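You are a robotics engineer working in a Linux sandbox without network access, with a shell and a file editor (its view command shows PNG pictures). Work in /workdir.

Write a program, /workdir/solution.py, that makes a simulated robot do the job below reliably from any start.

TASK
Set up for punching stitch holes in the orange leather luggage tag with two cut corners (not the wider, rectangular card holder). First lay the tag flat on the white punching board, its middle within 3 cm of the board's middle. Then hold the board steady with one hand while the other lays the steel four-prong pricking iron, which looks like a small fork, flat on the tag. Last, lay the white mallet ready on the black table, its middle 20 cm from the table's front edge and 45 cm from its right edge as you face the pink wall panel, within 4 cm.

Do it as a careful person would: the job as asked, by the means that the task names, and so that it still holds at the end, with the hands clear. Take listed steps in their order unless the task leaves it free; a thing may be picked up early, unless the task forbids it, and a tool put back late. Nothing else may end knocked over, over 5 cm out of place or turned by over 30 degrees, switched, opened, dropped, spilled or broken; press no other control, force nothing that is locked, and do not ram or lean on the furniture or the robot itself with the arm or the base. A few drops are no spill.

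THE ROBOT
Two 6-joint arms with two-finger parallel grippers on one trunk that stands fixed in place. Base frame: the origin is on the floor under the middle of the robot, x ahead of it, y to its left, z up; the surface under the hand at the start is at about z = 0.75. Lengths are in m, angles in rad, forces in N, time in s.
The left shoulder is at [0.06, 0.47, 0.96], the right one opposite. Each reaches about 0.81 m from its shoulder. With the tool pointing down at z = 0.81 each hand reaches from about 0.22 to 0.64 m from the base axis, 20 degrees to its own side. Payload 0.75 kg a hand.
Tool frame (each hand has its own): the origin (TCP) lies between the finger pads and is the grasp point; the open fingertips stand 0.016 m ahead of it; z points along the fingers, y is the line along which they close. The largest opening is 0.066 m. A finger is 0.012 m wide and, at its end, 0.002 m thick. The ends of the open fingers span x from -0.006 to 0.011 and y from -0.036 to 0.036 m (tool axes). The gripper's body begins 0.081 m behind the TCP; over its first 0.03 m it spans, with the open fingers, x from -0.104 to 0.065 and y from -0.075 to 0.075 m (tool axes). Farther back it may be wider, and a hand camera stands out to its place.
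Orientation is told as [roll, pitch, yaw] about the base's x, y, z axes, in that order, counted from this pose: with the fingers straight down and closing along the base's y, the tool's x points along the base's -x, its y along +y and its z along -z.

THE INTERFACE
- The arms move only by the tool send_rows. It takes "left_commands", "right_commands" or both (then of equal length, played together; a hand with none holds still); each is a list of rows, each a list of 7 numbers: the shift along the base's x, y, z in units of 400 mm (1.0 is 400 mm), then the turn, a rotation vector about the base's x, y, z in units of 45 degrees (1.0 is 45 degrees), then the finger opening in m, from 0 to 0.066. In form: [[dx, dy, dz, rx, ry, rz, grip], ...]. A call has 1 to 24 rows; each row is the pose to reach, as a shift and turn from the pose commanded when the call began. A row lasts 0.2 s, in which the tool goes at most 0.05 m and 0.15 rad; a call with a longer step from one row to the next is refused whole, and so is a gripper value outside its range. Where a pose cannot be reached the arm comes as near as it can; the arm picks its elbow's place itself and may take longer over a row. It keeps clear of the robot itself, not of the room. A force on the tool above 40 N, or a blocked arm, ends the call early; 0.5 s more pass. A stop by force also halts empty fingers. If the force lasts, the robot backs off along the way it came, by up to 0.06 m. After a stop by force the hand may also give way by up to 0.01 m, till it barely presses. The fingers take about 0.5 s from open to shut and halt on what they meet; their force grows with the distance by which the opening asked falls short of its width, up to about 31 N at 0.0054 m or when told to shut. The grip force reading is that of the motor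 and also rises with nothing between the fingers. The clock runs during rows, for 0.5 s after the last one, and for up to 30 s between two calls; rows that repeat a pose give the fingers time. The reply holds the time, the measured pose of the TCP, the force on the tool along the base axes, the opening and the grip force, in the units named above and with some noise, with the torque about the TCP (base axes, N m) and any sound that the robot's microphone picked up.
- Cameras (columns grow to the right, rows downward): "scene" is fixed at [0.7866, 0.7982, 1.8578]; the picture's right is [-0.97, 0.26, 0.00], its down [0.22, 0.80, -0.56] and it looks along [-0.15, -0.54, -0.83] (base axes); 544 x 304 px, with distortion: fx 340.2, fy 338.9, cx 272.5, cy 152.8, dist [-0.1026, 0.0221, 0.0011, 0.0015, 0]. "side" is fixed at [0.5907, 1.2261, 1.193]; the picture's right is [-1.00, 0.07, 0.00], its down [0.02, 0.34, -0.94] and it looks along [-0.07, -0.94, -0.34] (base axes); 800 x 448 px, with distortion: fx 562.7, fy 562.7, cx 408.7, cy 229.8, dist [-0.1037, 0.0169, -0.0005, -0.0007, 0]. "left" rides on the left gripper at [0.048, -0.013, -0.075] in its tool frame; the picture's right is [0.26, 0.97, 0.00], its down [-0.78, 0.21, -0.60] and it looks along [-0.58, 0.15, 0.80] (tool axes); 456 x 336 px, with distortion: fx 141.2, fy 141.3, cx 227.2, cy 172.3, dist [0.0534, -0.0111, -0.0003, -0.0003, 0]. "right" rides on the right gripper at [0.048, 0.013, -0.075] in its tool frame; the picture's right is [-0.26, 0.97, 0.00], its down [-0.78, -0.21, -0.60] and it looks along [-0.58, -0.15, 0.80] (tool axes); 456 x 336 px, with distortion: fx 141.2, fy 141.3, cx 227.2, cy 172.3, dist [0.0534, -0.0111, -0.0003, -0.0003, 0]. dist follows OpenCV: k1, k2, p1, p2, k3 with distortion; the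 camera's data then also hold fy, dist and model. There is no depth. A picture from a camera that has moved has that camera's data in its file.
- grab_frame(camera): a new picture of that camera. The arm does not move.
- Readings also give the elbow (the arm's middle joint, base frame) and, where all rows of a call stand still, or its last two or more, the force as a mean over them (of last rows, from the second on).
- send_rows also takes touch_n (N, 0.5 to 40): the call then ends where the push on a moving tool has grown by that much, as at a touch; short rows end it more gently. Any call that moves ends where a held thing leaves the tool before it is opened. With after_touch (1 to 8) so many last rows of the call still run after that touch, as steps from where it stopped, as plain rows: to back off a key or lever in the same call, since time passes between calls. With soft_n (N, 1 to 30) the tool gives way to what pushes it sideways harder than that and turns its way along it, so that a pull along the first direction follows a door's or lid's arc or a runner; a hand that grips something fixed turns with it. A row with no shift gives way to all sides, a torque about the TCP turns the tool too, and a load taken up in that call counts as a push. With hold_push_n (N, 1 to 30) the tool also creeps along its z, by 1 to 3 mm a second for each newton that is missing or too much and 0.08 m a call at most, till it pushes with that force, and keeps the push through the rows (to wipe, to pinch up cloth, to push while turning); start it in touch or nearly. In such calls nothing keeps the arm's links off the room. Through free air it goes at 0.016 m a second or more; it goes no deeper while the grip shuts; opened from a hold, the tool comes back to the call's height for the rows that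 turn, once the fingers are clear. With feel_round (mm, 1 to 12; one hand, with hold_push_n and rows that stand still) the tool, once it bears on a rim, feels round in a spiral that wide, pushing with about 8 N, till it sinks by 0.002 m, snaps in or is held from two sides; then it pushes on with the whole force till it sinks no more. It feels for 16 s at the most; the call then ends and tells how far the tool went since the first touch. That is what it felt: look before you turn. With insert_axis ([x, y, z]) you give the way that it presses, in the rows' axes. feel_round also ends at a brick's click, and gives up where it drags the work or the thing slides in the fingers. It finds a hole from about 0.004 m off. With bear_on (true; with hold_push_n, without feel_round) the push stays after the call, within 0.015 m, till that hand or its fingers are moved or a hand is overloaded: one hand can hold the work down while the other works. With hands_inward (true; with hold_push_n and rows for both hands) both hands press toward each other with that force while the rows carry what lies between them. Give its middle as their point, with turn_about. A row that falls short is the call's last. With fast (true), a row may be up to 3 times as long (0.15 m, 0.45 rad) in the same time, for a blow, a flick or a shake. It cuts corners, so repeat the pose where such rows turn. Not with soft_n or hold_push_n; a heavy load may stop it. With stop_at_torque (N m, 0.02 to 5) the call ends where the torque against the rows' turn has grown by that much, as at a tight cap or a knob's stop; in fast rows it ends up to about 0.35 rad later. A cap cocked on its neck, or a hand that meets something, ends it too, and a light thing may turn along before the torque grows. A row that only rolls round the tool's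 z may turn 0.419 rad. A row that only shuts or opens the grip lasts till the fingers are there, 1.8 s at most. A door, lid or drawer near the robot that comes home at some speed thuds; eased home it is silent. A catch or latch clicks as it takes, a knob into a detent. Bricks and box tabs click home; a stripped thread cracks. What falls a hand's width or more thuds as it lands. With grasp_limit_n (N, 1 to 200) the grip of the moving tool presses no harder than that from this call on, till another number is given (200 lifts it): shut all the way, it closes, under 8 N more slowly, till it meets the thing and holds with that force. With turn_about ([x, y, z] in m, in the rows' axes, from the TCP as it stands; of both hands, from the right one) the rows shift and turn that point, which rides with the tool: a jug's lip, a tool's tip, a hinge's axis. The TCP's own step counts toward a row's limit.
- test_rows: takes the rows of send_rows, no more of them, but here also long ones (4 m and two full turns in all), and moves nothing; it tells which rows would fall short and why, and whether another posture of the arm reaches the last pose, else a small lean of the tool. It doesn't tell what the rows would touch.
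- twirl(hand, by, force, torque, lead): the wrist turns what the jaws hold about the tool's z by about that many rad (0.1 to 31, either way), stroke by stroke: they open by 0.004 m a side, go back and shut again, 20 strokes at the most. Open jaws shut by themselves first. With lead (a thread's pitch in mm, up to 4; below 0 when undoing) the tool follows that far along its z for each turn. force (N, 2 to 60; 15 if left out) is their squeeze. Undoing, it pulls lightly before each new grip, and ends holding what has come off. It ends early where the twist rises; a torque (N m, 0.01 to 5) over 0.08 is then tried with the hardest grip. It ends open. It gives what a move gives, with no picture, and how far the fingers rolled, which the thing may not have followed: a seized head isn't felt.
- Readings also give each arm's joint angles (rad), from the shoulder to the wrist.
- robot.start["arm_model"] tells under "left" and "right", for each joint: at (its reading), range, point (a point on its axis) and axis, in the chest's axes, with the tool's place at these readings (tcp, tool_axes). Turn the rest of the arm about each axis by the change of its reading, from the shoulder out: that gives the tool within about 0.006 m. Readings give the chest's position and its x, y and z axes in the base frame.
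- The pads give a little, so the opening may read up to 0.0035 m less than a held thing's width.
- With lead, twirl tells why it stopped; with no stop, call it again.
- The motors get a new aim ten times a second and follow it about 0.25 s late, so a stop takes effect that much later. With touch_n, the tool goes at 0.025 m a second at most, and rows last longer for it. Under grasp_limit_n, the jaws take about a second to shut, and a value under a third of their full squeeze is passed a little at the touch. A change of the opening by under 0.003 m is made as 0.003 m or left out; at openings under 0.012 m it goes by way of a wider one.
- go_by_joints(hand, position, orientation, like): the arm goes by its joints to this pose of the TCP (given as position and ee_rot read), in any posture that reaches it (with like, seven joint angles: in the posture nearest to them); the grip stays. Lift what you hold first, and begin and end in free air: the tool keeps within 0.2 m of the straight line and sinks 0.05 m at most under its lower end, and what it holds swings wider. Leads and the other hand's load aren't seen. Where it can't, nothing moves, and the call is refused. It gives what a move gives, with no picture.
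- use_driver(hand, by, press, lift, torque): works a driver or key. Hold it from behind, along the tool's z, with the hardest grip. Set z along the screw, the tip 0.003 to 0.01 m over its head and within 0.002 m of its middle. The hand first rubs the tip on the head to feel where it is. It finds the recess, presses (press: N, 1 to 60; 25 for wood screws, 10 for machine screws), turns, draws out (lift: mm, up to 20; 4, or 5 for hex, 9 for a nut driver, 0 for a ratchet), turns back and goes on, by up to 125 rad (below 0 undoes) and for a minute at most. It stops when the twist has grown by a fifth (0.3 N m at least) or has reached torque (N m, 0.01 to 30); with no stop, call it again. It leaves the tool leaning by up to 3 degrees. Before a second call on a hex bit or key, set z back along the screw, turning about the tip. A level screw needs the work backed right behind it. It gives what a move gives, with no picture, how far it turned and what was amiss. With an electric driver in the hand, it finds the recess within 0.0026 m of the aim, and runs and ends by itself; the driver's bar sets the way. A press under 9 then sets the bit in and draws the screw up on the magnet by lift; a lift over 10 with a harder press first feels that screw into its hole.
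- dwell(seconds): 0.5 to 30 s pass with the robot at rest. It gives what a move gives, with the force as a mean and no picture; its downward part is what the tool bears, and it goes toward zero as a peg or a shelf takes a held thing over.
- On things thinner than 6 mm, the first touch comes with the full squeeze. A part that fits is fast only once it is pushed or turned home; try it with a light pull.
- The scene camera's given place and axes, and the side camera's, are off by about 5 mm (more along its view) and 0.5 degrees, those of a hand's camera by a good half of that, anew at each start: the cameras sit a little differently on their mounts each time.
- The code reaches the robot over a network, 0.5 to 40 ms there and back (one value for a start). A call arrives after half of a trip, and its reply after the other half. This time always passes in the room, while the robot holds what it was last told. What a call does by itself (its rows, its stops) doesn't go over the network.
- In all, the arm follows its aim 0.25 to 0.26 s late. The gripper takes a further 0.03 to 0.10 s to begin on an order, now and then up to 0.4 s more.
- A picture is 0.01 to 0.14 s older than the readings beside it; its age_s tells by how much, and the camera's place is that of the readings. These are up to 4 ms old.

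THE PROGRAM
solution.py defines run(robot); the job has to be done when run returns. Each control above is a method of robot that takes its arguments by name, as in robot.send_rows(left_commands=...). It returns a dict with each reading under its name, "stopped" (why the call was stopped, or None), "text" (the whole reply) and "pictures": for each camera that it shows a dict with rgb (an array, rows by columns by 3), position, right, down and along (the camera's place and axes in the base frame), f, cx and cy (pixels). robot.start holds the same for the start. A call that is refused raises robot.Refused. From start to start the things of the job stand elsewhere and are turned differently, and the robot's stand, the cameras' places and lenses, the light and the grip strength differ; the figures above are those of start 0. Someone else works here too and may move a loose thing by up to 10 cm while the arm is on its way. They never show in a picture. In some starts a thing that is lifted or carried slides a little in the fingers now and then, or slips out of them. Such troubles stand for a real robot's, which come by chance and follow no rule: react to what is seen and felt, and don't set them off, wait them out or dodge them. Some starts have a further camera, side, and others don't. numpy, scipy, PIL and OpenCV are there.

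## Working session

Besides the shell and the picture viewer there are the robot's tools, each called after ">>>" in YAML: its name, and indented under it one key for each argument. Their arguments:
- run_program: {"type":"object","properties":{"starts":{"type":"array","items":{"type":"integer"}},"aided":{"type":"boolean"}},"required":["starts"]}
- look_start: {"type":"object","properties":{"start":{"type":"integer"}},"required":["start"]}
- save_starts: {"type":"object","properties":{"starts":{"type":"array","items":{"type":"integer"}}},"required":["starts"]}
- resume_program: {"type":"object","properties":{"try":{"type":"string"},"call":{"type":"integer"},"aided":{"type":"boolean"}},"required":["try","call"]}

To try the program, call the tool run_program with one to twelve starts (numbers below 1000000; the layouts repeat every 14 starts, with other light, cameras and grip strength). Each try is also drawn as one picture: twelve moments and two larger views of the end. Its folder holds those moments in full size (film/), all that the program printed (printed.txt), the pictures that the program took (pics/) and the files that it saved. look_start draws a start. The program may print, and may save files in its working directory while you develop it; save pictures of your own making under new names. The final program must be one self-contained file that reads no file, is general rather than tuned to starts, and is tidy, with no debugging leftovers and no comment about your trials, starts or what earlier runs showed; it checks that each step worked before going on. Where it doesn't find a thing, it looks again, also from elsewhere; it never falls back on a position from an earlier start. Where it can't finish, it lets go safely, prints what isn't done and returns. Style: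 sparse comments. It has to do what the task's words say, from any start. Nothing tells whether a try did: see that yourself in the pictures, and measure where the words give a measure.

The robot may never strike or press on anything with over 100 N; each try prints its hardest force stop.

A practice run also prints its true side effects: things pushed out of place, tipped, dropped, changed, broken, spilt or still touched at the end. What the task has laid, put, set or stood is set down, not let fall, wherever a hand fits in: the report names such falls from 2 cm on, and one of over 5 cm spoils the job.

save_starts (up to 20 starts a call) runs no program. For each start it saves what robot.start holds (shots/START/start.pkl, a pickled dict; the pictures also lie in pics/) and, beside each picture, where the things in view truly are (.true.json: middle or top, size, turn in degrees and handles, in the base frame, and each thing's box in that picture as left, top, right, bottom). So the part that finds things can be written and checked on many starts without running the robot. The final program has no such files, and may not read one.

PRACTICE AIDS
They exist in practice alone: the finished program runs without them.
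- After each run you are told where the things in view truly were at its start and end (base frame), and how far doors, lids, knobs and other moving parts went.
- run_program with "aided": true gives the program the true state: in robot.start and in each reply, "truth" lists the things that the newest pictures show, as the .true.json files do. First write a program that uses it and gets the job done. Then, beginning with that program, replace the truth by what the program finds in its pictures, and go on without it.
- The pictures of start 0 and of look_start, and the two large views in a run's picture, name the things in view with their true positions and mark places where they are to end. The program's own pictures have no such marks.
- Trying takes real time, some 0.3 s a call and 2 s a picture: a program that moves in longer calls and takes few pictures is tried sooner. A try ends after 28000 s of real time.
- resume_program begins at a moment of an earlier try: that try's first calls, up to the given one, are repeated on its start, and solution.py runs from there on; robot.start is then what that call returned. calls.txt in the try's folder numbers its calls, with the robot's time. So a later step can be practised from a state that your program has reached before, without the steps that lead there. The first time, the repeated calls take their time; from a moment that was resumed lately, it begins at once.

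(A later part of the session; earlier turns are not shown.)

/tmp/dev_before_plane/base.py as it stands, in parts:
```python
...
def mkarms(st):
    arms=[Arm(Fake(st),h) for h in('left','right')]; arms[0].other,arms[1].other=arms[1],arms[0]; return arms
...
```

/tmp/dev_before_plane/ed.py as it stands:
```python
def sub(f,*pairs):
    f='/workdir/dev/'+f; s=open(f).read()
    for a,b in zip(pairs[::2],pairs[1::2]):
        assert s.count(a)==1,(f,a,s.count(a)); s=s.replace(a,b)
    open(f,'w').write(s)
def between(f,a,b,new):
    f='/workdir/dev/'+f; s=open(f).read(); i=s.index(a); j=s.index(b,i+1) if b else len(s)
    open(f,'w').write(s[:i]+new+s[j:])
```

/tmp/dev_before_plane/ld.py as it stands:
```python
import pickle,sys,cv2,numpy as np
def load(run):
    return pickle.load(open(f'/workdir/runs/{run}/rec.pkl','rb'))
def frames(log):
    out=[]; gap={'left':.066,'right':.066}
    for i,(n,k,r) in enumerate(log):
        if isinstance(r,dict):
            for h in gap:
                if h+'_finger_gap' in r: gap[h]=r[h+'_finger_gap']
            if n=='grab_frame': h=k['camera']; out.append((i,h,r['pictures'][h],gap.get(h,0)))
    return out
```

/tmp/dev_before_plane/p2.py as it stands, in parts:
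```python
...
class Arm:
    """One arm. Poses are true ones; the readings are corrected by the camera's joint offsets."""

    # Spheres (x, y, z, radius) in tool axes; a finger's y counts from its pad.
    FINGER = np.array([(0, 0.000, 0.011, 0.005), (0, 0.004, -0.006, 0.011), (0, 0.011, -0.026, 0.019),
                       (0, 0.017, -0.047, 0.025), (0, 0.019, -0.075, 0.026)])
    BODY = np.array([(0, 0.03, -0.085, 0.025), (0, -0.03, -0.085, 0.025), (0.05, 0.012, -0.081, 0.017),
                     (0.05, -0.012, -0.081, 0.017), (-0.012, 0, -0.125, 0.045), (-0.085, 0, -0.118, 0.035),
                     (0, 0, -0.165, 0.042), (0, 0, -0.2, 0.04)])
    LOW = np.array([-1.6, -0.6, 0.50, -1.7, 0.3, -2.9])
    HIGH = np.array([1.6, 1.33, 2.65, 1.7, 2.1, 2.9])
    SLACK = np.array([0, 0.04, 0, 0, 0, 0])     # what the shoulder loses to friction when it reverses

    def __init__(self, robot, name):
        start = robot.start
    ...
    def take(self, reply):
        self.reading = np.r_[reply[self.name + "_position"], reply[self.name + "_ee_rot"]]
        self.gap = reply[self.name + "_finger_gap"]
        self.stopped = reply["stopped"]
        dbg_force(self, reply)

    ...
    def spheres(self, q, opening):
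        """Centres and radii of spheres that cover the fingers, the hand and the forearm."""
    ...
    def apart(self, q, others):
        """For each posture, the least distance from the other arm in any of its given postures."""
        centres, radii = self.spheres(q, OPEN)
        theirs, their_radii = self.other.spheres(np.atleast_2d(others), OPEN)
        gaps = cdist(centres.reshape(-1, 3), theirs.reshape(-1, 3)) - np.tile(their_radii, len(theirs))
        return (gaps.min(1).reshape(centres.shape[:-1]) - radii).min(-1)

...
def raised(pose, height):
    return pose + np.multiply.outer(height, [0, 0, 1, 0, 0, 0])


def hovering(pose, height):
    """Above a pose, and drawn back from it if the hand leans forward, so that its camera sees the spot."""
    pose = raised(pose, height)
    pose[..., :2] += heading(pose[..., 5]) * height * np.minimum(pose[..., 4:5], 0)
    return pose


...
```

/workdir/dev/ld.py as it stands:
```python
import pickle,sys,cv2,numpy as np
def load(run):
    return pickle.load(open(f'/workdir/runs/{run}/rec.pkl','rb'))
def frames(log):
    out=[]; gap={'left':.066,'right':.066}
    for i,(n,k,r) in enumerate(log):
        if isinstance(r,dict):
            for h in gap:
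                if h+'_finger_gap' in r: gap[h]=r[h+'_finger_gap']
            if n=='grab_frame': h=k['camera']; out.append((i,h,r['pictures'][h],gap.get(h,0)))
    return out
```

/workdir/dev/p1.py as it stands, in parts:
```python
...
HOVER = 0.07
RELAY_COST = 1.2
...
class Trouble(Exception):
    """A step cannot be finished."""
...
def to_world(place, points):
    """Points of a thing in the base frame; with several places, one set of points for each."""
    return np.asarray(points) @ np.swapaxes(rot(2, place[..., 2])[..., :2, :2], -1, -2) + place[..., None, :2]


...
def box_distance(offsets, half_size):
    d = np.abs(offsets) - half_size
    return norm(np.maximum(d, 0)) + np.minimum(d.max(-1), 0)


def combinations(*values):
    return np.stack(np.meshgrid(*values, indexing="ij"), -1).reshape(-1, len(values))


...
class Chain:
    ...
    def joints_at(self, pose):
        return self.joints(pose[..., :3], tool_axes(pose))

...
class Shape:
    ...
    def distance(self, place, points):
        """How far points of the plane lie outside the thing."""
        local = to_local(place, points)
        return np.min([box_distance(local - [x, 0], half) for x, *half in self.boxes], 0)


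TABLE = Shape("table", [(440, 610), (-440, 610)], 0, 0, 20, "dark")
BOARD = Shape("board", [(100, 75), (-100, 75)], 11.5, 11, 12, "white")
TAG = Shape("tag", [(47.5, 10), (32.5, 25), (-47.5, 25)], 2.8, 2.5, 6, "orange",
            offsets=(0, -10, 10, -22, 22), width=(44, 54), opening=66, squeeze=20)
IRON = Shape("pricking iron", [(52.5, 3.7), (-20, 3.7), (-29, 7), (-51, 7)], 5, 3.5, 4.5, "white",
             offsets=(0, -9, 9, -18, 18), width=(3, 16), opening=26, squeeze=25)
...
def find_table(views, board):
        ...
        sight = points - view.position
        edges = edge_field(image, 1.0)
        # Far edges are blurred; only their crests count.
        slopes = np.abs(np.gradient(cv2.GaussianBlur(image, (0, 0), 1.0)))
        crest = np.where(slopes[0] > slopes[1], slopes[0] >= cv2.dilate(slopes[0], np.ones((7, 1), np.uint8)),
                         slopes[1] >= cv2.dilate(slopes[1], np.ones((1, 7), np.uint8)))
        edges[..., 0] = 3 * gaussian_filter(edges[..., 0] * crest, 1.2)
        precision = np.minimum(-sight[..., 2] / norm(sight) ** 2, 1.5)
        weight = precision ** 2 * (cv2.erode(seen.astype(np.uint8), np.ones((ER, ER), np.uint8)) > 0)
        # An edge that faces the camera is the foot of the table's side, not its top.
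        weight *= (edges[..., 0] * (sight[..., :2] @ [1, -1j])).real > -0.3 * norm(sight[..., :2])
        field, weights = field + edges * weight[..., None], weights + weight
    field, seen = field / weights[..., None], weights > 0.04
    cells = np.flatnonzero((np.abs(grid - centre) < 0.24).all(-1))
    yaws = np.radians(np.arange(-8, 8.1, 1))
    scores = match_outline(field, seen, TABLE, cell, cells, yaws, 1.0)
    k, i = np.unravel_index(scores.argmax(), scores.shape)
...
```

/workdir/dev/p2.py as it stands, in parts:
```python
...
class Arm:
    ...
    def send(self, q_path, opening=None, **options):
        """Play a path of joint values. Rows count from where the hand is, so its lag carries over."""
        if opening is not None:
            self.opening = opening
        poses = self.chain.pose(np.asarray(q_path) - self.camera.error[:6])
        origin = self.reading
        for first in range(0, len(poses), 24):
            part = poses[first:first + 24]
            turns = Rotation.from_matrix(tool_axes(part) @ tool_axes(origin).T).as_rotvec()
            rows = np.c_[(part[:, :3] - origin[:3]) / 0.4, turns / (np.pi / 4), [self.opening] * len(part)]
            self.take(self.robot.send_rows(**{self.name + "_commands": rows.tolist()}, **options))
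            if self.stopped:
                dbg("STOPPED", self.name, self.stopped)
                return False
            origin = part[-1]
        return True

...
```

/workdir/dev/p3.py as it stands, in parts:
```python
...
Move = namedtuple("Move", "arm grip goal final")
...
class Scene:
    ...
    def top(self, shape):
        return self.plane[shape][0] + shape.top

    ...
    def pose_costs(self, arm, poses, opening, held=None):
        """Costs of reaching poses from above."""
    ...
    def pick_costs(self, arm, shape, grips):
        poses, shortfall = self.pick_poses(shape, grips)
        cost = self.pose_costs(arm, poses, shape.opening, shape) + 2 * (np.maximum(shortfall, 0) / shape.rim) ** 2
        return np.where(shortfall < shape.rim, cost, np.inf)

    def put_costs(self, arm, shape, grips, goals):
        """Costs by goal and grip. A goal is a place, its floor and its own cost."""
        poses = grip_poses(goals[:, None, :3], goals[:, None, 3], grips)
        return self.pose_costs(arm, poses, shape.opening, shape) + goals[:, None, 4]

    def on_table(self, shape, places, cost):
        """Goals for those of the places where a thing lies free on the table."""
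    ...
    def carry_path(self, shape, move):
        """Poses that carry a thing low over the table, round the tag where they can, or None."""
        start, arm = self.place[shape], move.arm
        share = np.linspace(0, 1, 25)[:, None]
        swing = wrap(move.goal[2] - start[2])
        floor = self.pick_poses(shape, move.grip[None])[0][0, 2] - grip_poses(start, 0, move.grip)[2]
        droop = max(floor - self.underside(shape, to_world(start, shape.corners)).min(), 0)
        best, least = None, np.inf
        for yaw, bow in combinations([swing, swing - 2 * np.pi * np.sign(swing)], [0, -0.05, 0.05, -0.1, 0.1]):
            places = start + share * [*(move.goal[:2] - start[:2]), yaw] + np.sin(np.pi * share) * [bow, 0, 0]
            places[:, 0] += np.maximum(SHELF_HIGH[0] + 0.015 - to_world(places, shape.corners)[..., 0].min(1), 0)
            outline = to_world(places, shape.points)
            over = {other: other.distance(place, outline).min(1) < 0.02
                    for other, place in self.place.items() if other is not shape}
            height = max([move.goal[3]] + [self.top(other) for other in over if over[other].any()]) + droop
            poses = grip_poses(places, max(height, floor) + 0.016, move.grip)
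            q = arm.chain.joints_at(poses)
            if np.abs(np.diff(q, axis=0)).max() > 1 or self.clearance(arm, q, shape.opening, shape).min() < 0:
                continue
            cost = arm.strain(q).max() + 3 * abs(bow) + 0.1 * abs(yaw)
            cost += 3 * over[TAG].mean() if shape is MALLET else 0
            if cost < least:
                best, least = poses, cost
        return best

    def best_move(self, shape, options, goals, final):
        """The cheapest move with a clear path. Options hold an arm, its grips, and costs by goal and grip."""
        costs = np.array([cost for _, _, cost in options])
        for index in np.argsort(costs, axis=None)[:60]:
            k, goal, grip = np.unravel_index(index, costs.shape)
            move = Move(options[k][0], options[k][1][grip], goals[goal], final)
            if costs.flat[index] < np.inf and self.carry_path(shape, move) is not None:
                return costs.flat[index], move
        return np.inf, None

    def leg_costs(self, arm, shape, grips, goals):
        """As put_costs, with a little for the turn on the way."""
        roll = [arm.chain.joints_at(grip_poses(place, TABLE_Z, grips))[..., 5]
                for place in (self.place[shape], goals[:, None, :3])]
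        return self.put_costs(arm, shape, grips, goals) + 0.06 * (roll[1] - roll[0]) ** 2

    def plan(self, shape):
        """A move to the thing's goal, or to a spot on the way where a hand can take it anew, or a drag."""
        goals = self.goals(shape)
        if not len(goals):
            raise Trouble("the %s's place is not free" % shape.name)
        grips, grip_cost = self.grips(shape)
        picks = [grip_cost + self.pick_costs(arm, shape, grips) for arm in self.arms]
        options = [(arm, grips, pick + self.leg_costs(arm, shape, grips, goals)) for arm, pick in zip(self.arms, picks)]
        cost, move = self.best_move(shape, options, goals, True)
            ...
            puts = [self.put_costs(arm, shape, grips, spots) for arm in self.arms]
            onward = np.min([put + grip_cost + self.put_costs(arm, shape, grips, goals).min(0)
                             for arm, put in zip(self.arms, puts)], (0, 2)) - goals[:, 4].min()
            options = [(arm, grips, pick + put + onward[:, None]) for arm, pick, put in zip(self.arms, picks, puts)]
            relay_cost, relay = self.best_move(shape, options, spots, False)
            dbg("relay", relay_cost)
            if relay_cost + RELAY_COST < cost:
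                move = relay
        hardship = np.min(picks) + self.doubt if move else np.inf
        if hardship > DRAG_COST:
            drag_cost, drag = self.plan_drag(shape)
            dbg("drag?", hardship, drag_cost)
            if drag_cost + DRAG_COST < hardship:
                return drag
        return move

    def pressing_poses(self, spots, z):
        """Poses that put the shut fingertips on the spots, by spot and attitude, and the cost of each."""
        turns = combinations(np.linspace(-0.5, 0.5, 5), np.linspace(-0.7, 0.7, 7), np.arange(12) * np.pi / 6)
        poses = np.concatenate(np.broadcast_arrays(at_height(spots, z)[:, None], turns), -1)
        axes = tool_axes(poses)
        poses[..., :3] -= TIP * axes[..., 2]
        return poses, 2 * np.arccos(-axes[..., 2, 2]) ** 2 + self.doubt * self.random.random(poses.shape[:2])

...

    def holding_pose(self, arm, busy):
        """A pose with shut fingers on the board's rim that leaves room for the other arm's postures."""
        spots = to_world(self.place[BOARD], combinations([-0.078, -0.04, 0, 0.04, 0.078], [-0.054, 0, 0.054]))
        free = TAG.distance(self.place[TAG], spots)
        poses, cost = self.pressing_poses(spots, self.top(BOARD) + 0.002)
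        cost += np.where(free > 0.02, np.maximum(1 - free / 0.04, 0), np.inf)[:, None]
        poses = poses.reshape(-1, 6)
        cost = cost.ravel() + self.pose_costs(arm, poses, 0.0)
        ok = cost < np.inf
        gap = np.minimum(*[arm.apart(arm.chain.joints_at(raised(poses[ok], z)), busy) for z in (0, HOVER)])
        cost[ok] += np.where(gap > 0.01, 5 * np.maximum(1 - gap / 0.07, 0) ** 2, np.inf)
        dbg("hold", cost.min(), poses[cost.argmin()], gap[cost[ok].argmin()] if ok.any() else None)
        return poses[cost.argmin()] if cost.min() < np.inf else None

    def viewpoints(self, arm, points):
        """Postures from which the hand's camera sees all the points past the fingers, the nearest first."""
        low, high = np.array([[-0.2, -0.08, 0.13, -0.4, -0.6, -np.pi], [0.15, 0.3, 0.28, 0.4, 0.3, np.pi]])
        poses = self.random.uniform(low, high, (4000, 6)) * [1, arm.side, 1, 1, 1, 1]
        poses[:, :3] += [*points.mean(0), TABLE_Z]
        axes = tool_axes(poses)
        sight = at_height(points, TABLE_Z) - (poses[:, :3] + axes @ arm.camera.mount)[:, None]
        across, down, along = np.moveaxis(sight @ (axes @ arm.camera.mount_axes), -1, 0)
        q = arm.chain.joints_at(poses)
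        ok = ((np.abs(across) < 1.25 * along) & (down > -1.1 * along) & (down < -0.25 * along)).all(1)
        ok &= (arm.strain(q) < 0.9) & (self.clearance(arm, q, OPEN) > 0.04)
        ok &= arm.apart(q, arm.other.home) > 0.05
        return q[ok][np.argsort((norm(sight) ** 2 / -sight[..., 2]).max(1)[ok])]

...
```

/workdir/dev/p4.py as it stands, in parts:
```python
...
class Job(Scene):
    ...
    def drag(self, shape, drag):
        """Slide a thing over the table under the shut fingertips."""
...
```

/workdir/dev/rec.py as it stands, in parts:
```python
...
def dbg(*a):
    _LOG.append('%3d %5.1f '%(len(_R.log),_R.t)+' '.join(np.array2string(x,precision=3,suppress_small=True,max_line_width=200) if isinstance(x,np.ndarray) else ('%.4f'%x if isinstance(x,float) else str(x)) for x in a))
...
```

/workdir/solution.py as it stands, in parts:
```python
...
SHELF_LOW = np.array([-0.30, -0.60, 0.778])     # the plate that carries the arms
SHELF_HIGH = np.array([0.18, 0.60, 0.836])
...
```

```bash
cd /workdir && sed -i '/^ER = int/d; s/np.ones((ER, ER), np.uint8)/np.ones((7, 7), np.uint8)/' dev/p1.py && grep -n "ER\b" dev/p1.py | head; grep -vE '  press|  eased|before touch|   other' runs/010_start13/dbg.txt | cut -c1-170 | sed -n 1,400p | awk '$1>60' | head -150
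```

```text
14:HOVER = 0.07
 61 109.9 spot board right [0.278 0.035 1.706] z 0.0 sl 0.00 score 0.84 sup 1.00 vis 0.67 grain 1.5
 61 109.9 spot tag right [0.278 0.039 1.198] z 11.5 sl 0.00 score 0.70 sup 1.00 vis 1.00 grain 1.2
 61 109.9 direct pricking iron 4.3533
 61 109.9 drag? 4.2990 0.3371
 66 120.4 spot pricking iron left [0.241 0.324 1.482] z 0.0 sl 0.00 score 0.88 sup 1.00 vis 0.96 grain 1.2
 68 122.0 spot pricking iron left [0.241 0.324 1.48 ] z 0.0 sl 0.00 score 0.88 sup 1.00 vis 0.75 grain 0.9
 74 128.2 DRAG pricking iron left [0.244 0.322 0.769 0.    0.233 0.   ] [ 0.021 -0.021  0.     0.     0.     0.   ] 0.0011
 75 129.6 pressed [-0.129  0.942  1.188] [1.2 0.5 9.2]
 76 132.1 dragged [-3.738  3.245  1.346] [-10.5   8.2  10.1]
 79 135.3 TRUE four-prong [ 0.258  0.304  0.752 85.     0.   ]
 79 135.3 spot pricking iron left [0.26  0.304 1.483] z 0.0 sl 0.00 score 0.87 sup 1.00 vis 0.94 grain 1.2
 80 135.3 has_moved board None
 80 135.3 direct pricking iron 0.0531
 80 135.3 PLAN pricking iron left [ 0.    0.   -0.15] [0.278 0.039 1.198 0.764 0.   ] True
 83 139.8 spot pricking iron left [0.259 0.304 1.483] z 0.0 sl 0.00 score 0.88 sup 1.00 vis 1.00 grain 1.1
 83 139.8 has_moved mallet None
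 85 141.6 spot pricking iron left [0.259 0.304 1.483] z 0.0 sl 0.00 score 0.84 sup 0.96 vis 1.00 grain 0.9
 85 141.6 has_moved mallet None
 91 148.3 pinch pricking iron 0.0006 0.0053
 91 148.3 hold 2.9578 [ 0.35  -0.042  0.776  0.5   -0.467  1.571] 0.0251
 95 152.4 has_moved board [-0.001 -0.001 -0.002]
 95 152.4 has_moved tag [-0.001 -0.003  0.005]
100 158.1 hold 0.0011 [ 0.349 -0.041  0.777  0.504 -0.474  1.571] [-0.7 -3.1  7. ]
101 159.6 bear [ 0.35  -0.04   0.777  0.502 -0.479  1.571] [-10.1 -11.8  12.7] None
102 161.3 lifted 0.0053 [-0.162  0.32  -0.085 -7.292  3.823  5.289]
103 163.6 STOPPED left stopped in row 6 (left hand): the held thing left the tool; the commanded pose is now the measured one
103 163.6 carried 0.0000 [-13.297 184.959   5.66   -6.933   9.637 198.868]
103 163.6 put 0.0000 False
106 168.2 holder [ 0.35  -0.04   0.777  0.502 -0.479  1.571] [-10.1 -11.8  12.7]
110 175.8 TRUE leather lu [ 0.276  0.043  0.763 69.     0.   ]
110 175.8 TRUE punching b [  0.276   0.038   0.756 -82.      0.   ]
110 175.8 TRUE four-prong [  0.275   0.259   0.752  77.    180.   ]
110 175.8 spot pricking iron left [0.276 0.258 1.348] z 0.0 sl 0.00 score 0.87 sup 1.00 vis 1.00 grain 1.5
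110 175.8 direct pricking iron 0.0176
110 175.8 PLAN pricking iron left [0. 0. 0.] [0.278 0.039 1.198 0.764 0.   ] True
114 178.6 spot pricking iron left [0.276 0.259 1.349] z 0.0 sl 0.00 score 0.86 sup 1.00 vis 1.00 grain 1.1
114 178.6 has_moved mallet [-0.     0.002  0.017]
116 180.2 spot pricking iron left [0.276 0.259 1.349] z 0.0 sl 0.00 score 0.76 sup 0.94 vis 1.00 grain 0.9
116 180.2 has_moved mallet None
122 187.2 pinch pricking iron -0.0001 0.0053
122 187.2 hold 2.2486 [ 0.344 -0.046  0.775  0.25   0.7    5.236] 0.0364
126 190.9 has_moved board [-0.     0.002  0.006]
126 190.9 has_moved tag [-0.001  0.002  0.006]
132 197.9 hold -0.0015 [ 0.344 -0.046  0.774  0.252  0.707 -1.043] [-6.2 -6.2  4.5]
133 199.4 bear [ 0.345 -0.044  0.774  0.264  0.714 -1.036] [-9.1 -9.2 12.7] None
134 201.1 lifted 0.0053 [-1.609  1.07  -0.783  0.427  0.606  4.258]
135 204.4 carried 0.0053 [  4.165  -1.019   6.028 -25.325  13.282  -0.815]
139 208.1 put 0.0053 True
142 213.7 holder [ 0.345 -0.044  0.774  0.264  0.714 -1.036] [-9.1 -9.2 12.7]
146 220.5 TRUE leather lu [ 0.28   0.074  0.763 70.     0.   ]
146 220.5 TRUE punching b [  0.278   0.041   0.756 -81.      0.   ]
146 220.5 TRUE four-prong [  0.279   0.039   0.767  69.    180.   ]
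146 220.5 spot pricking iron left [0.28  0.042 1.199] z 14.3 sl 0.00 score 0.77 sup 0.96 vis 1.00 grain 1.2
148 222.5 spot board left [0.279 0.042 1.726] z 0.0 sl 0.00 score 0.87 sup 1.00 vis 0.93 grain 1.8
148 222.5 spot tag left [0.281 0.075 1.215] z 11.5 sl 0.00 score 0.70 sup 0.98 vis 1.00 grain 1.8
148 222.5 spot pricking iron left [0.281 0.041 1.215] z 14.3 sl 0.00 score 0.64 sup 0.82 vis 1.00 grain 1.7
148 222.5 direct tag 0.1460
148 222.5 PLAN tag left [0.    3.142 0.   ] [0.279 0.042 1.726 0.761 0.   ] True
152 232.9 spot tag left [0.281 0.074 1.216] z 11.5 sl 0.00 score 0.71 sup 0.98 vis 1.00 grain 1.1
154 234.5 spot tag left [0.281 0.074 1.214] z 11.5 sl 0.00 score 0.70 sup 0.98 vis 1.00 grain 0.9
160 240.6 pinch tag 0.0006 0.0490
161 240.6 TRUE punching b [  0.276   0.041   0.756 -81.      0.   ]
162 240.6 has_moved board [-0.002  0.004 -0.001]
163 242.5 lifted 0.0490 [   -1.138     1.214    -2.165    -4.845    -1.899 -6286.265]
164 244.4 carried 0.0490 [    1.755    -0.969    13.912    30.252   -11.57  -6283.29 ]
169 249.0 put 0.0490 True
173 254.2 TRUE leather lu [ 0.279  0.04   0.763 98.     0.   ]
173 254.2 TRUE four-prong [  0.295   0.009   0.767  98.    180.   ]
173 254.2 spot tag left [0.281 0.04  1.712] z 11.5 sl 0.00 score 0.70 sup 0.98 vis 1.00 grain 1.2
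175 258.0 spot board left [0.276 0.042 1.735] z 0.0 sl 0.00 score 0.87 sup 1.00 vis 0.95 grain 1.6
175 258.0 spot tag left [0.279 0.04  1.713] z 11.5 sl 0.00 score 0.72 sup 0.98 vis 1.00 grain 1.6
175 258.0 direct pricking iron 0.0150
175 258.0 PLAN pricking iron left [0.    3.142 0.   ] [ 0.279  0.04  -4.571  0.764  0.   ] True
178 262.6 spot pricking iron left [0.295 0.01  1.701] z 14.3 sl 0.00 score 0.74 sup 0.92 vis 1.00 grain 1.2
178 262.6 direct pricking iron 0.0000
178 262.6 PLAN pricking iron left [0.    3.142 0.   ] [ 0.279  0.04  -4.571  0.764  0.   ] True
181 265.4 spot pricking iron left [0.296 0.009 1.692] z 14.3 sl 0.00 score 0.67 sup 0.86 vis 1.00 grain 1.1
183 267.1 spot pricking iron left [0.296 0.011 1.697] z 14.3 sl 0.00 score 0.68 sup 0.88 vis 1.00 grain 0.9
189 273.7 pinch pricking iron 0.0005 0.0056
189 273.7 hold inf [ 0.333 -0.019  0.774 -0.5   -0.7    0.   ] -0.0505
192 279.4 direct pricking iron 0.1822
192 279.4 PLAN pricking iron left [ 0.     3.142 -0.3  ] [ 0.279  0.04  -4.571  0.764  0.   ] True
196 282.8 TRUE leather lu [ 0.276  0.04   0.763 98.     0.   ]
196 282.8 TRUE four-prong [  0.297   0.01    0.767  97.    180.   ]
196 282.8 spot pricking iron left [0.298 0.009 1.689] z 14.3 sl 0.00 score 0.54 sup 0.88 vis 1.00 grain 1.1
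198 284.6 spot pricking iron left [0.299 0.007 1.69 ] z 14.3 sl 0.00 score 0.56 sup 0.92 vis 1.00 grain 0.9
203 290.7 pinch pricking iron 0.0016 0.0053
203 290.7 hold inf [ 0.333 -0.019  0.774 -0.5   -0.7    0.   ] -0.0132
206 296.1 direct pricking iron 0.3738
206 296.1 drag? 2.3737 4.1588
206 296.1 PLAN pricking iron right [-0.009  0.    -0.15 ] [ 0.279  0.04  -4.571  0.764  0.   ] True
210 304.6 TRUE leather lu [ 0.279  0.038  0.763 98.     0.   ]
210 304.6 TRUE four-prong [  0.297   0.008   0.767  97.    180.   ]
210 304.6 spot pricking iron right [0.298 0.006 1.695] z 14.3 sl 0.00 score 0.69 sup 0.86 vis 1.00 grain 1.1
212 306.4 spot pricking iron right [0.297 0.006 1.69 ] z 14.3 sl 0.00 score 0.69 sup 0.90 vis 1.00 grain 0.9
218 313.4 pinch pricking iron -0.0001 0.0053
218 313.4 hold 2.9615 [0.325 0.133 0.776 0.    0.7   0.524] 0.0274
220 316.7 TRUE leather lu [ 0.286  0.042  0.763 98.     0.   ]
220 316.7 TRUE four-prong [  0.296   0.01    0.767  96.    180.   ]
222 316.7 has_moved board [0.002 0.001 0.001]
222 316.7 has_moved tag [0.008 0.003 6.279]
227 322.4 hold 0.0001 [ 0.325  0.132  0.776 -0.006  0.699  0.519] [-9.7  7.   6.4]
228 323.9 bear [ 0.326  0.132  0.776 -0.007  0.699  0.519] [-7.6  7.6 12.1] None
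229 325.6 lifted 0.0053 [-0.544  0.006 -1.331 -3.061 -1.297  1.215]
230 327.2 carried 0.0053 [  4.354   0.465  17.385 -11.32  -23.174  -3.021]
235 331.7 put 0.0053 True
238 336.4 holder [ 0.326  0.132  0.776 -0.007  0.699  0.519] [-7.6  7.6 12.1]
242 342.8 TRUE four-prong [  0.278   0.044   0.767  97.    180.   ]
242 342.8 spot pricking iron right [0.279 0.042 1.701] z 14.3 sl 0.00 score 0.70 sup 0.90 vis 1.00 grain 1.2
244 347.2 spot board right [0.28  0.039 1.729] z 0.0 sl 0.00 score 0.84 sup 1.00 vis 0.64 grain 1.6
244 347.2 spot tag right [0.289 0.039 1.707] z 11.5 sl 0.00 score 0.61 sup 0.91 vis 1.00 grain 1.3
244 347.2 spot pricking iron right [0.281 0.047 1.705] z 14.3 sl 0.00 score 0.68 sup 0.90 vis 1.00 grain 1.2
244 347.2 direct mallet 1.8620
244 347.2 relay 0.5442
244 347.2 PLAN mallet left [-0.027  3.142  0.3  ] [0.417 0.01  4.538 0.75  0.   ] False
249 362.7 spot mallet left [0.371 0.234 1.689] z 0.0 sl 0.00 score 0.85 sup 0.98 vis 1.00 grain 1.2
251 364.3 spot mallet left [0.371 0.234 1.689] z 0.0 sl 0.00 score 0.84 sup 0.96 vis 0.98 grain 0.9
258 371.5 pinch mallet -0.0009 0.0098
259 373.4 lifted 0.0095 [   -0.968     1.82     -2.346    -2.928     2.39  -6278.688]
261 379.6 carried 0.0095 [    1.07     -0.225    -7.511    64.894   -66.381 -6272.501]
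264 382.4 put 0.0095 True
268 386.9 TRUE mallet [   0.414    0.006    0.757 -100.       2.   ]
268 386.9 spot mallet left [0.415 0.008 4.537] z 0.0 sl 0.00 score 0.86 sup 1.00 vis 1.00 grain 1.3
268 386.9 direct mallet 0.4475
268 386.9 PLAN mallet right [-0.027  3.142 -0.45 ] [ 0.352 -0.154  4.974  0.75   0.013] True
272 395.5 spot mallet right [0.414 0.007 4.535] z 0.0 sl 0.00 score 0.76 sup 0.98 vis 0.87 grain 1.1
274 397.1 spot mallet right [0.414 0.009 4.532] z 0.0 sl 0.00 score 0.74 sup 0.96 vis 0.83 grain 0.9
281 404.1 pinch mallet -0.0008 0.0095
282 406.0 lifted 0.0095 [  1.045   1.88    0.091  -5.964 -10.16    1.941]
283 409.1 carried 0.0095 [  1.027   2.372  14.923  12.193 -18.119  -8.24 ]
289 414.6 put 0.0095 True
293 419.5 TRUE mallet [  0.35   -0.158   0.757 -75.      2.   ]
293 419.5 spot mallet right [ 0.35  -0.157  4.969] z 0.0 sl 0.00 score 0.79 sup 0.98 vis 0.83 grain 1.1
296 426.8 spot board left [0.278 0.04  1.727] z 0.0 sl 0.00 score 0.87 sup 1.00 vis 0.90 grain 1.8
296 426.8 spot tag left [0.288 0.041 1.71 ] z 11.5 sl 0.00 score 0.70 sup 0.96 vis 1.00 grain 1.7
296 426.8 spot pricking iron left [0.28  0.044 1.704] z 14.3 sl 0.00 score 0.75 sup 0.94 vis 1.00 grain 1.5
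```

```bash
cd /workdir/dev && cat base.py tp.py ed.py; grep -h "would meet" ../runs/*/dbg.txt | cut -c1-200; grep -B6 "would meet" ../runs/010_start11/dbg.txt | cut -c1-200
```

```text
import sys; sys.path.insert(0,'/workdir/dev')
VERB=[0]
def dbg(*a):
    if VERB[0]: print('   .',*[x.round(3) if hasattr(x,'round') else x for x in a])
def dbg_force(a,r): pass
exec(''.join(open(f'/workdir/dev/p{i}.py').read() for i in (1,2,3)))
import pickle,mont,time,json,glob
from ld import *
np.set_printoptions(suppress=True,linewidth=170)
NM={BOARD:'punching board',TAG:'leather luggage tag',IRON:'four-prong pricking iron',MALLET:'mallet'}
def truth(s):
    T={}
    for f in glob.glob(f'/workdir/shots/{s%14}/pics/*.true.json'):
        for t in json.load(open(f))['things']:
            T[t['name']+('' if 'centre' in t else '_top')]=t
    return T
def tplace(T,sh): t=T[NM[sh]]; return np.r_[t['centre'][:2],np.radians(t['yaw'])]
def err(shape,place,T):
    t=tplace(T,shape); return np.r_[(place[:2]-t[:2])*1e3,np.degrees(wrap(place[2]-t[2],shape.period))].round(1)
class Fake:
    def __init__(s,st): s.start=st
def mkarms(st):
    arms=[Arm(Fake(st),h) for h in('left','right')]; arms[0].other,arms[1].other=arms[1],arms[0]; return arms
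def mkcams(st):
    c={h:Camera(h,p) for h,p in st['pictures'].items() if h in('scene','side')}
    c.update({a.name:a.camera for a in mkarms(st)}); return c
exec(open('/workdir/dev/p4.py').read())
def dbg_spot(*a): pass
class Run:
    """offline: recalibrate from the logged frames; views by call number (as in dbg.txt)"""
    def __init__(s,run):
        s.st,s.log=load(run); s.job=J=Job(Fake(s.st)); s.cams={c.name:c for c in J.fixed+[a.camera for a in J.arms]}
        s.fr={i+1:(h,p,g) for i,h,p,g in frames(s.log)}; s.T={}; cur=dict(truth(int(run.split('start')[1])))
        for i,(n,k,r) in enumerate(s.log):
            if isinstance(r,dict) and r.get('truth'):
                T=r['truth']; cur=dict(cur); cur.update({t['name']:t for t in (T['things'] if isinstance(T,dict) else T) if 'centre' in t})
            s.T[i+1]=cur
        sg=[]; board=None; n=0
        for i in s.fr:
            v=s.view(i)
            if v.camera.chain:
                n+=1
                if n>14: break
                if n in(7,14): continue
            if board is None: J.spot(BOARD,[v],J.MIDDLE,.35); board=J.place.get(BOARD)
            if board is None: continue
            x=J.sight(BOARD,[v])
            if x:
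                sg.append(x)
                if v.camera.chain: v.camera.fits+=1; adjust(sg,board)
    def view(s,i):
        h,p,g=s.fr[i]; v=View(s.cams[h],p,g); v.rgb=p['rgb']; return v
    def true(s,i,sh): return tplace(s.T[i],sh),s.T[i][NM[sh]]['foot_top_z'][0]
    def pic(s,i,shapes=(),z=2,crop=None):
        v=s.view(i); im=cv2.resize(np.ascontiguousarray(v.rgb[...,::-1]),None,fx=z,fy=z,interpolation=cv2.INTER_CUBIC)
        for sh in shapes:
            P,f=s.true(i,sh); px,_=v.project(at_height(to_world(P,sh.points),f+sh.rim)); seen=v.sample('white',at_height(to_world(P,sh.points),f+sh.rim))[1]
            for p,o in zip((px+.5)*z-.5,seen): cv2.circle(im,tuple(int(round(x)) for x in p),1,(0,255,0) if o else (0,0,255),-1)
        cv2.putText(im,str(i),(3,18),0,.6,(0,255,0),1); return im
from base import *
st=pickle.load(open('/workdir/shots/0/start.pkl','rb'))
def sim(s,jit=None,verbose=True):
    T=truth(s); arms=mkarms(st); S=Scene(arms); t=T['black work table_top']['top']; S.table=np.array([t[0],t[1]-.008,0])
    for sh in NM: S.place[sh]=tplace(T,sh); S.plane[sh]=np.r_[TABLE_Z,0,0]
    if jit: jit(S)
    out=[];bad=False
    for sh in(TAG,IRON,MALLET):
        for k in range(4):
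            t0=time.time()
            try: m=S.plan(sh)
            except Trouble: m=None
            if m is None: out.append(sh.name+' NONE'); bad=True; break
            if isinstance(m,Drag): out.append('DRAG %s %s'%(sh.name[:2],m.shift[:2].round(2))); S.place[sh]=S.place[sh]+np.r_[m.shift[:2],0]; S.plane[sh]=S.rest(sh,S.place[sh]); continue
            P=S.carry_path(sh,m); q=m.arm.chain.joints_at(P)
            o='%s %s o%d l%.2f e%.2f/%.2f'%(sh.name[:2],m.arm.name[0].upper(),m.grip[0]*1e3,m.grip[2],q[0,2],q[-1,2])
            if not m.final: o+=' via(%.2f %.2f %d)'%(*m.goal[:2],np.degrees(m.goal[2]))
            elif sh is TAG: o+=' y%d d%d'%(np.degrees(wrap(m.goal[2])),norm(m.goal[:2]-S.place[BOARD][:2])*1e3)
            if sh is IRON and m.final:
                h=S.holding_pose(m.arm.other,np.vstack([q[::2],m.arm.chain.joints_at(raised(P[-1],HOVER))]))
                if h is None: bad=True; o+=' NOHOLD'
                else: qh=m.arm.other.chain.joints_at(h); o+=' hold(e%.2f gap%d)'%(qh[2],m.arm.other.apart(qh,q)*1e3)
            out.append(o+' %.0fs'%(time.time()-t0)*(time.time()-t0>1.5))
            S.place[sh]=m.goal[:3].copy(); S.plane[sh]=np.r_[m.goal[3],0,0]
            if m.final: break
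        else: bad=True
    if verbose or bad: print(s,' | '.join(out))
    return bad
if __name__=='__main__':
    for s in range(14): sim(s)
def sub(f,*pairs):
    f='/workdir/dev/'+f; s=open(f).read()
    for a,b in zip(pairs[::2],pairs[1::2]):
        assert s.count(a)==1,(f,a,s.count(a)); s=s.replace(a,b)
    open(f,'w').write(s)
def between(f,a,b,new):
    f='/workdir/dev/'+f; s=open(f).read(); i=s.index(a); j=s.index(b,i+1) if b else len(s)
    open(f,'w').write(s[:i]+new+s[j:])
```

```bash
cd /workdir/dev && export OMP_NUM_THREADS=1 OPENBLAS_NUM_THREADS=1 && cat > t6.py <<'E'
from base import *
import glob
for run in sorted(glob.glob('../runs/0*')):
    try: st,log=load(run.split('/')[-1])
    except Exception as e: continue
    arms={a.name:a for a in mkarms(st)}
    for i,(n,k,r) in enumerate(log):
        if n=='send_rows' and isinstance(r,dict) and "robot's body" in r['text']:
            h='left' if 'left_commands' in k else 'right'; a=arms[h]; a.take(r)
            c,rad=a.spheres(a.joints,a.gap)
            g=box_distance(c-(SHELF_LOW+SHELF_HIGH)/2,(SHELF_HIGH-SHELF_LOW)/2)-rad
            j=r['text'].index("robot's body")
            print(run,i,h,a.reading.round(3),'gap',g.min().round(4),g.argmin(),c[g.argmin()].round(3),r['text'][max(0,j-120):j+60].replace('\n',' '))
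E
python3 t6.py | cut -c1-330
```

```text
../runs/010_start11 144 right [ 0.277  0.007  0.807 -0.517 -0.255  1.599] gap 0.0154 10 [ 0.209 -0.009  0.864] [0.119, -0.257, 1.1719] right hand out of reach, approached as far as the arm can: row 5 (row 5: the arm would meet the robot's body; short by 0.004 m and 0.0 rad) right joints all
../runs/010_start11 145 right [ 0.277  0.008  0.806 -0.519 -0.255  1.599] gap 0.0152 10 [ 0.209 -0.009  0.863] 0.1191, -0.2569, 1.171] right hand out of reach, approached as far as the arm can: row 1 (row 1: the arm would meet the robot's body; short by 0.008 m and 0.0 rad) right joints all
../runs/010_start11 146 right [ 0.277  0.008  0.806 -0.519 -0.255  1.599] gap 0.0152 10 [ 0.209 -0.009  0.863] 0.1191, -0.2569, 1.171] right hand out of reach, approached as far as the arm can: row 1 (row 1: the arm would meet the robot's body; short by 0.009 m and 0.0 rad) right joints all
../runs/010_start11 147 right [ 0.277  0.008  0.806 -0.519 -0.255  1.599] gap 0.0152 10 [ 0.209 -0.009  0.863] 0.1191, -0.2569, 1.171] right hand out of reach, approached as far as the arm can: row 1 (row 1: the arm would meet the robot's body; short by 0.009 m and 0.0 rad) right joints all
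../runs/010_start11 148 right [ 0.277  0.008  0.806 -0.517 -0.255  1.599] gap 0.0152 10 [ 0.209 -0.009  0.863] 0.1191, -0.2569, 1.171] right hand out of reach, approached as far as the arm can: row 1 (row 1: the arm would meet the robot's body; short by 0.01 m and 0.0 rad) right joints allo
../runs/010_start11 149 right [ 0.277  0.008  0.806 -0.517 -0.255  1.599] gap 0.0151 10 [ 0.209 -0.009  0.863] 0.1191, -0.2569, 1.171] right hand out of reach, approached as far as the arm can: row 1 (row 1: the arm would meet the robot's body; short by 0.01 m and 0.0 rad) right joints allo
../runs/010_start11 150 right [ 0.277  0.008  0.806 -0.517 -0.255  1.599] gap 0.0151 10 [ 0.209 -0.009  0.863] 0.1191, -0.2569, 1.171] right hand out of reach, approached as far as the arm can: row 2 (row 2: the arm would meet the robot's body; short by 0.003 m and 0.0 rad) right joints all
```

```bash
cd /workdir/dev && export OMP_NUM_THREADS=1 OPENBLAS_NUM_THREADS=1 && cat > t6.py <<'E'
from base import *
import glob
G=[]
for run in sorted(glob.glob('../runs/0*')):
    try: st,log=load(run.split('/')[-1])
    except Exception as e: continue
    arms={a.name:a for a in mkarms(st)}
    for i,(n,k,r) in enumerate(log):
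        if n=='send_rows' and isinstance(r,dict):
            h='left' if 'left_commands' in k else 'right'; a=arms[h]; a.take(r)
            c,rad=a.spheres(a.joints,a.gap)
            g=box_distance(c-(SHELF_LOW+SHELF_HIGH)/2,(SHELF_HIGH-SHELF_LOW)/2)-rad
            G.append(g)
            if 'out of reach' in r['text'] and "robot's body" not in r['text']:
                j=r['text'].index('out of reach'); print(run,i,r['text'][j:j+140].replace('\n',' '))
G=np.array(G); print(len(G)); print((np.sort(G,0)[[0,10,30]]*1e3).round(0))
E
python3 t6.py | cut -c1-230 | tail -22; grep -n "142 \|143 \|144 \|hold" ../runs/010_start11/dbg.txt | head -8
```

```text
2988
[[ 16.  11.   7.   2.  14.  21.  21.  17.   7.  23.  15.  29.   5.   5.  41.  24.  50.  75.  95. 105. 123. 152.]
 [ 34.  30.  24.  21.  21.  38.  35.  33.  29.  32.  26.  37.  20.  21.  43.  31.  68.  92. 110. 123. 144. 169.]
 [ 42.  37.  33.  28.  24.  47.  45.  40.  35.  39.  32.  50.  27.  28.  55.  39.  71.  95. 114. 129. 154. 186.]]
14: 35  59.5 PLAN tag right [ 0.     3.142 -0.45 ] [0.369 0.06  4.711 0.761 0.3  ] True
93:140 216.3 hold 3.8350 [ 0.283  0.001  0.777 -0.5   -0.233  1.571] 0.0202
94:144 220.2 has_moved board [ 0.001 -0.003 -0.004]
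95:144 220.2 has_moved tag [ 0.    -0.003  0.   ]
99:152 229.4 hold 0.0359 [ 0.279 -0.004  0.813 -0.487 -0.203  1.575] [-1.3 -1.9 -8.7]
101:157 236.9 PLAN pricking iron left [ 0.     3.142 -0.15 ] [ 0.37   0.061 -0.004  0.764  0.   ] True
110:172 258.7 hold 4.5930 [ 0.291 -0.004  0.777 -0.25   0.467  4.189] 0.0126
117:182 270.1 hold 0.0006 [ 0.291 -0.004  0.778 -0.255  0.473 -2.094] [-4.7 -7.4  9.1]
```

```bash
cd /workdir/dev && export OMP_NUM_THREADS=1 OPENBLAS_NUM_THREADS=1 && cat > e1.py <<'E'
from ed import *
sub('p2.py','BODY = np.array([(0, 0.03, -0.085, 0.025), (0, -0.03, -0.085, 0.025),','BODY = np.array([(0, 0.044, -0.085, 0.025), (0, -0.044, -0.085, 0.025),')
between('p3.py','    def best_move(','    def leg_costs(','''    def best_move(self, shape, options, goals, final):
        """The cheapest move with a clear path. Options hold an arm, its grips, and costs by goal and grip."""
        costs = np.array([cost for _, _, cost in options])
        costs[np.argsort(np.argsort(costs, 1), 1) > 2] = np.inf
        least, best = np.inf, None
        for index in np.argsort(costs, axis=None)[:60]:
            k, goal, grip = np.unravel_index(index, costs.shape)
            cost, move = costs.flat[index], Move(options[k][0], options[k][1][grip], goals[goal], final)
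            if cost >= least:
                break
            path = self.carry_path(shape, move)
            if path is None:
                continue
            if shape is IRON and final:
                cost += 0.3 * max(self.holding_pose(move.arm.other, path)[0] - 2, 0)
            if cost < least:
                least, best = cost, move
        return least, best

''')
between('p3.py','    def plan(','        hardship =','''    def plan(self, shape, aside=False):
        """A move to the thing's goal, or to a spot on the table where a hand can take it anew, or a drag."""
        grips, grip_cost = self.grips(shape)
        picks = [grip_cost + self.pick_costs(arm, shape, grips) for arm in self.arms]
        cost, move, finish = np.inf, None, [0.0, 0.0]
        if not aside:
            goals = self.goals(shape)
            if not len(goals):
                raise Trouble("the %s's place is not free" % shape.name)
            goals[:, 4] -= goals[:, 4].min()
            options = [(arm, grips, pick + self.leg_costs(arm, shape, grips, goals))
                       for arm, pick in zip(self.arms, picks)]
            cost, move = self.best_move(shape, options, goals, True)
            finish = [self.put_costs(arm, shape, grips, goals).min(0) for arm in self.arms]
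        dbg("direct", shape.name, cost)
        if cost > np.min(picks) + RELAY_COST:
            front = self.table[0] - TABLE.half_size[0]
            places = combinations(front + np.arange(0.04, 0.27, 0.025), np.arange(-0.24, 0.25, 0.025),
                                  np.arange(18) * np.pi / 9)
            spots = self.on_table(shape, places, 0.0)
            puts = [self.put_costs(arm, shape, grips, spots) for arm in self.arms]
            onward = np.min([put + grip_cost + last for put, last in zip(puts, finish)], (0, 2))
            options = [(arm, grips, pick + put + onward[:, None]) for arm, pick, put in zip(self.arms, picks, puts)]
            relay_cost, relay = self.best_move(shape, options, spots, False)
            dbg("relay", relay_cost)
            if relay_cost + RELAY_COST < cost:
                move = relay
''')
between('p3.py','    def holding_pose(','    def viewpoints(','''    def holding_pose(self, arm, path):
        """The cost and pose of shut fingers on the board's rim, clear of the other hand on its path."""
        busy = np.vstack([path[::2], raised(path[-1], -LIFT), hovering(path[-1], HOVER)])
        busy = arm.other.chain.joints_at(busy)
        spots = to_world(self.place[BOARD], combinations([-0.078, -0.04, 0, 0.04, 0.078], [-0.054, 0, 0.054]))
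        free = TAG.distance(self.place[TAG], spots)
        poses, cost = self.pressing_poses(spots, self.top(BOARD) + 0.002)
        cost += np.where(free > 0.02, np.maximum(1 - free / 0.04, 0), np.inf)[:, None]
        poses = poses.reshape(-1, 6)
        cost = cost.ravel() + self.pose_costs(arm, poses, 0.0)
        for z in (0, HOVER):
            ok = cost < np.inf
            if ok.any():
                gap = arm.apart(arm.chain.joints_at(raised(poses[ok], z)), busy)
                cost[ok] += np.where(gap > 0.01, 2.5 * np.maximum(1 - gap / 0.07, 0) ** 2, np.inf)
        return cost.min(), poses[cost.argmin()]

''')
sub('p3.py','max(height, floor) + 0.016','max(height, floor) + LIFT')
sub('p1.py','HOVER = 0.07\n','HOVER = 0.07                                    # above a thing, to look at it\nLIFT = 0.016                                    # above the ground, to carry it\n')
sub('tp.py',"h=S.holding_pose(m.arm.other,np.vstack([q[::2],m.arm.chain.joints_at(raised(P[-1],HOVER))]))\n                if h is None:","hc,h=S.holding_pose(m.arm.other,P); o+=' hc%.1f'%hc\n                if hc==np.inf:")
E
python3 e1.py && time python3 tp.py | cut -c1-230
```

```text
0 ta R o0 l-0.45 e1.90/0.90 y6 d0 2s | pr L o0 l0.45 e1.16/0.96 hc2.5 hold(e0.83 gap34) | ma L o-18 l-0.60 e0.86/0.77 via(0.33 -0.17 280) 4s | ma R o-27 l0.00 e1.57/1.00
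1 ta R o0 l-0.45 e1.59/0.92 y-80 d0 2s | pr L o0 l0.30 e1.20/1.00 hc1.6 hold(e1.00 gap51) | ma L o-27 l0.00 e2.00/1.43 via(0.26 0.03 260) 5s | ma R o-27 l-0.15 e0.92/1.53
2 ta R o0 l0.45 e1.33/0.84 y-73 d0 | pr L o0 l-0.45 e1.66/0.86 hc2.0 hold(e1.76 gap55) | ma L o-27 l0.00 e1.67/1.10 via(0.29 0.03 100) 5s | ma R o-27 l0.00 e1.00/1.59
3 ta R o0 l-0.30 e1.98/0.86 y35 d0 2s | pr L o0 l0.15 e1.88/1.35 hc3.0 hold(e0.87 gap30) 2s | ma L o-27 l-0.30 e2.01/0.96 via(0.29 -0.04 160) 4s | ma R o-27 l0.00 e1.26/1.31
4 ta R o0 l-0.30 e1.50/0.92 y0 d0 2s | pr L o0 l0.45 e1.74/1.13 hc1.3 hold(e0.95 gap44) | ma L o-27 l0.00 e2.07/1.78 via(0.29 0.18 80) 4s | ma R o-18 l-0.60 e0.79/1.59 4s
5 ta R o0 l0.15 e2.18/1.08 y-29 d0 2s | pr L o0 l-0.45 e1.53/1.12 hc1.4 hold(e1.03 gap67) | ma L o-27 l-0.30 e0.97/1.42 via(0.31 0.13 59) 4s | ma R o-27 l-0.45 e0.94/1.78
6 ta R o0 l-0.45 e1.22/0.88 y-78 d0 | pr L o0 l0.30 e1.71/0.95 hc1.6 hold(e0.95 gap51) | ma L o-27 l0.00 e1.89/1.18 via(0.26 -0.02 260) 4s | ma R o-27 l0.00 e1.05/1.39
7 ta R o0 l0.00 e1.32/1.25 via(0.33 -0.07 80) 4s | ta L o0 l-0.45 e0.98/0.98 y140 d0 | pr L o-9 l-0.30 e1.64/0.81 hc3.8 hold(e1.46 gap26) 4s | ma L o-27 l-0.15 e1.86/1.03 via(0.33 -0.04 280) 4s | ma R o-27 l0.00 e1.00/1.00
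8 ta R o0 l-0.30 e1.61/0.92 y-85 d0 2s | pr L o0 l0.15 e1.24/0.95 hc2.1 hold(e1.04 gap46) | ma L o-27 l-0.45 e1.82/0.92 via(0.26 -0.14 260) 4s | ma R o-27 l0.00 e1.65/1.19
9 ta R o0 l-0.45 e1.83/0.90 y36 d0 2s | pr L o0 l0.45 e1.92/1.20 hc1.9 hold(e1.44 gap40) | ma L o-27 l-0.45 e1.82/0.92
10 ta R o0 l0.00 e2.02/1.11 y-19 d0 3s | pr L o0 l0.30 e1.15/0.98 hc1.3 hold(e1.13 gap61) | ma L o-27 l0.00 e1.62/1.72 via(0.26 0.16 100) 4s | ma R o-27 l-0.45 e0.77/1.82
11 ta R o0 l-0.45 e1.54/0.94 y-90 d0 2s | pr L o0 l0.30 e1.67/1.37 hc1.8 hold(e1.02 gap48) | ma L o-27 l0.45 e1.59/0.88
12 ta R o0 l0.45 e1.23/1.00 y-90 d0 2s | pr L o0 l0.30 e1.68/0.94 hc1.8 hold(e0.94 gap48) | ma L o-27 l0.00 e1.97/1.16 via(0.26 0.03 100) 4s | ma R o-27 l0.00 e1.07/1.46
13 ta R o0 l-0.15 e1.88/1.05 y82 d0 3s | DRAG pr [ 0.03 -0.01] | pr L o0 l0.00 e2.24/1.28 hc2.1 hold(e1.35 gap41) | ma L o-18 l-0.60 e1.24/0.88 3s
real	1m46.504s
user	1m39.120s
sys	0m7.363s
```

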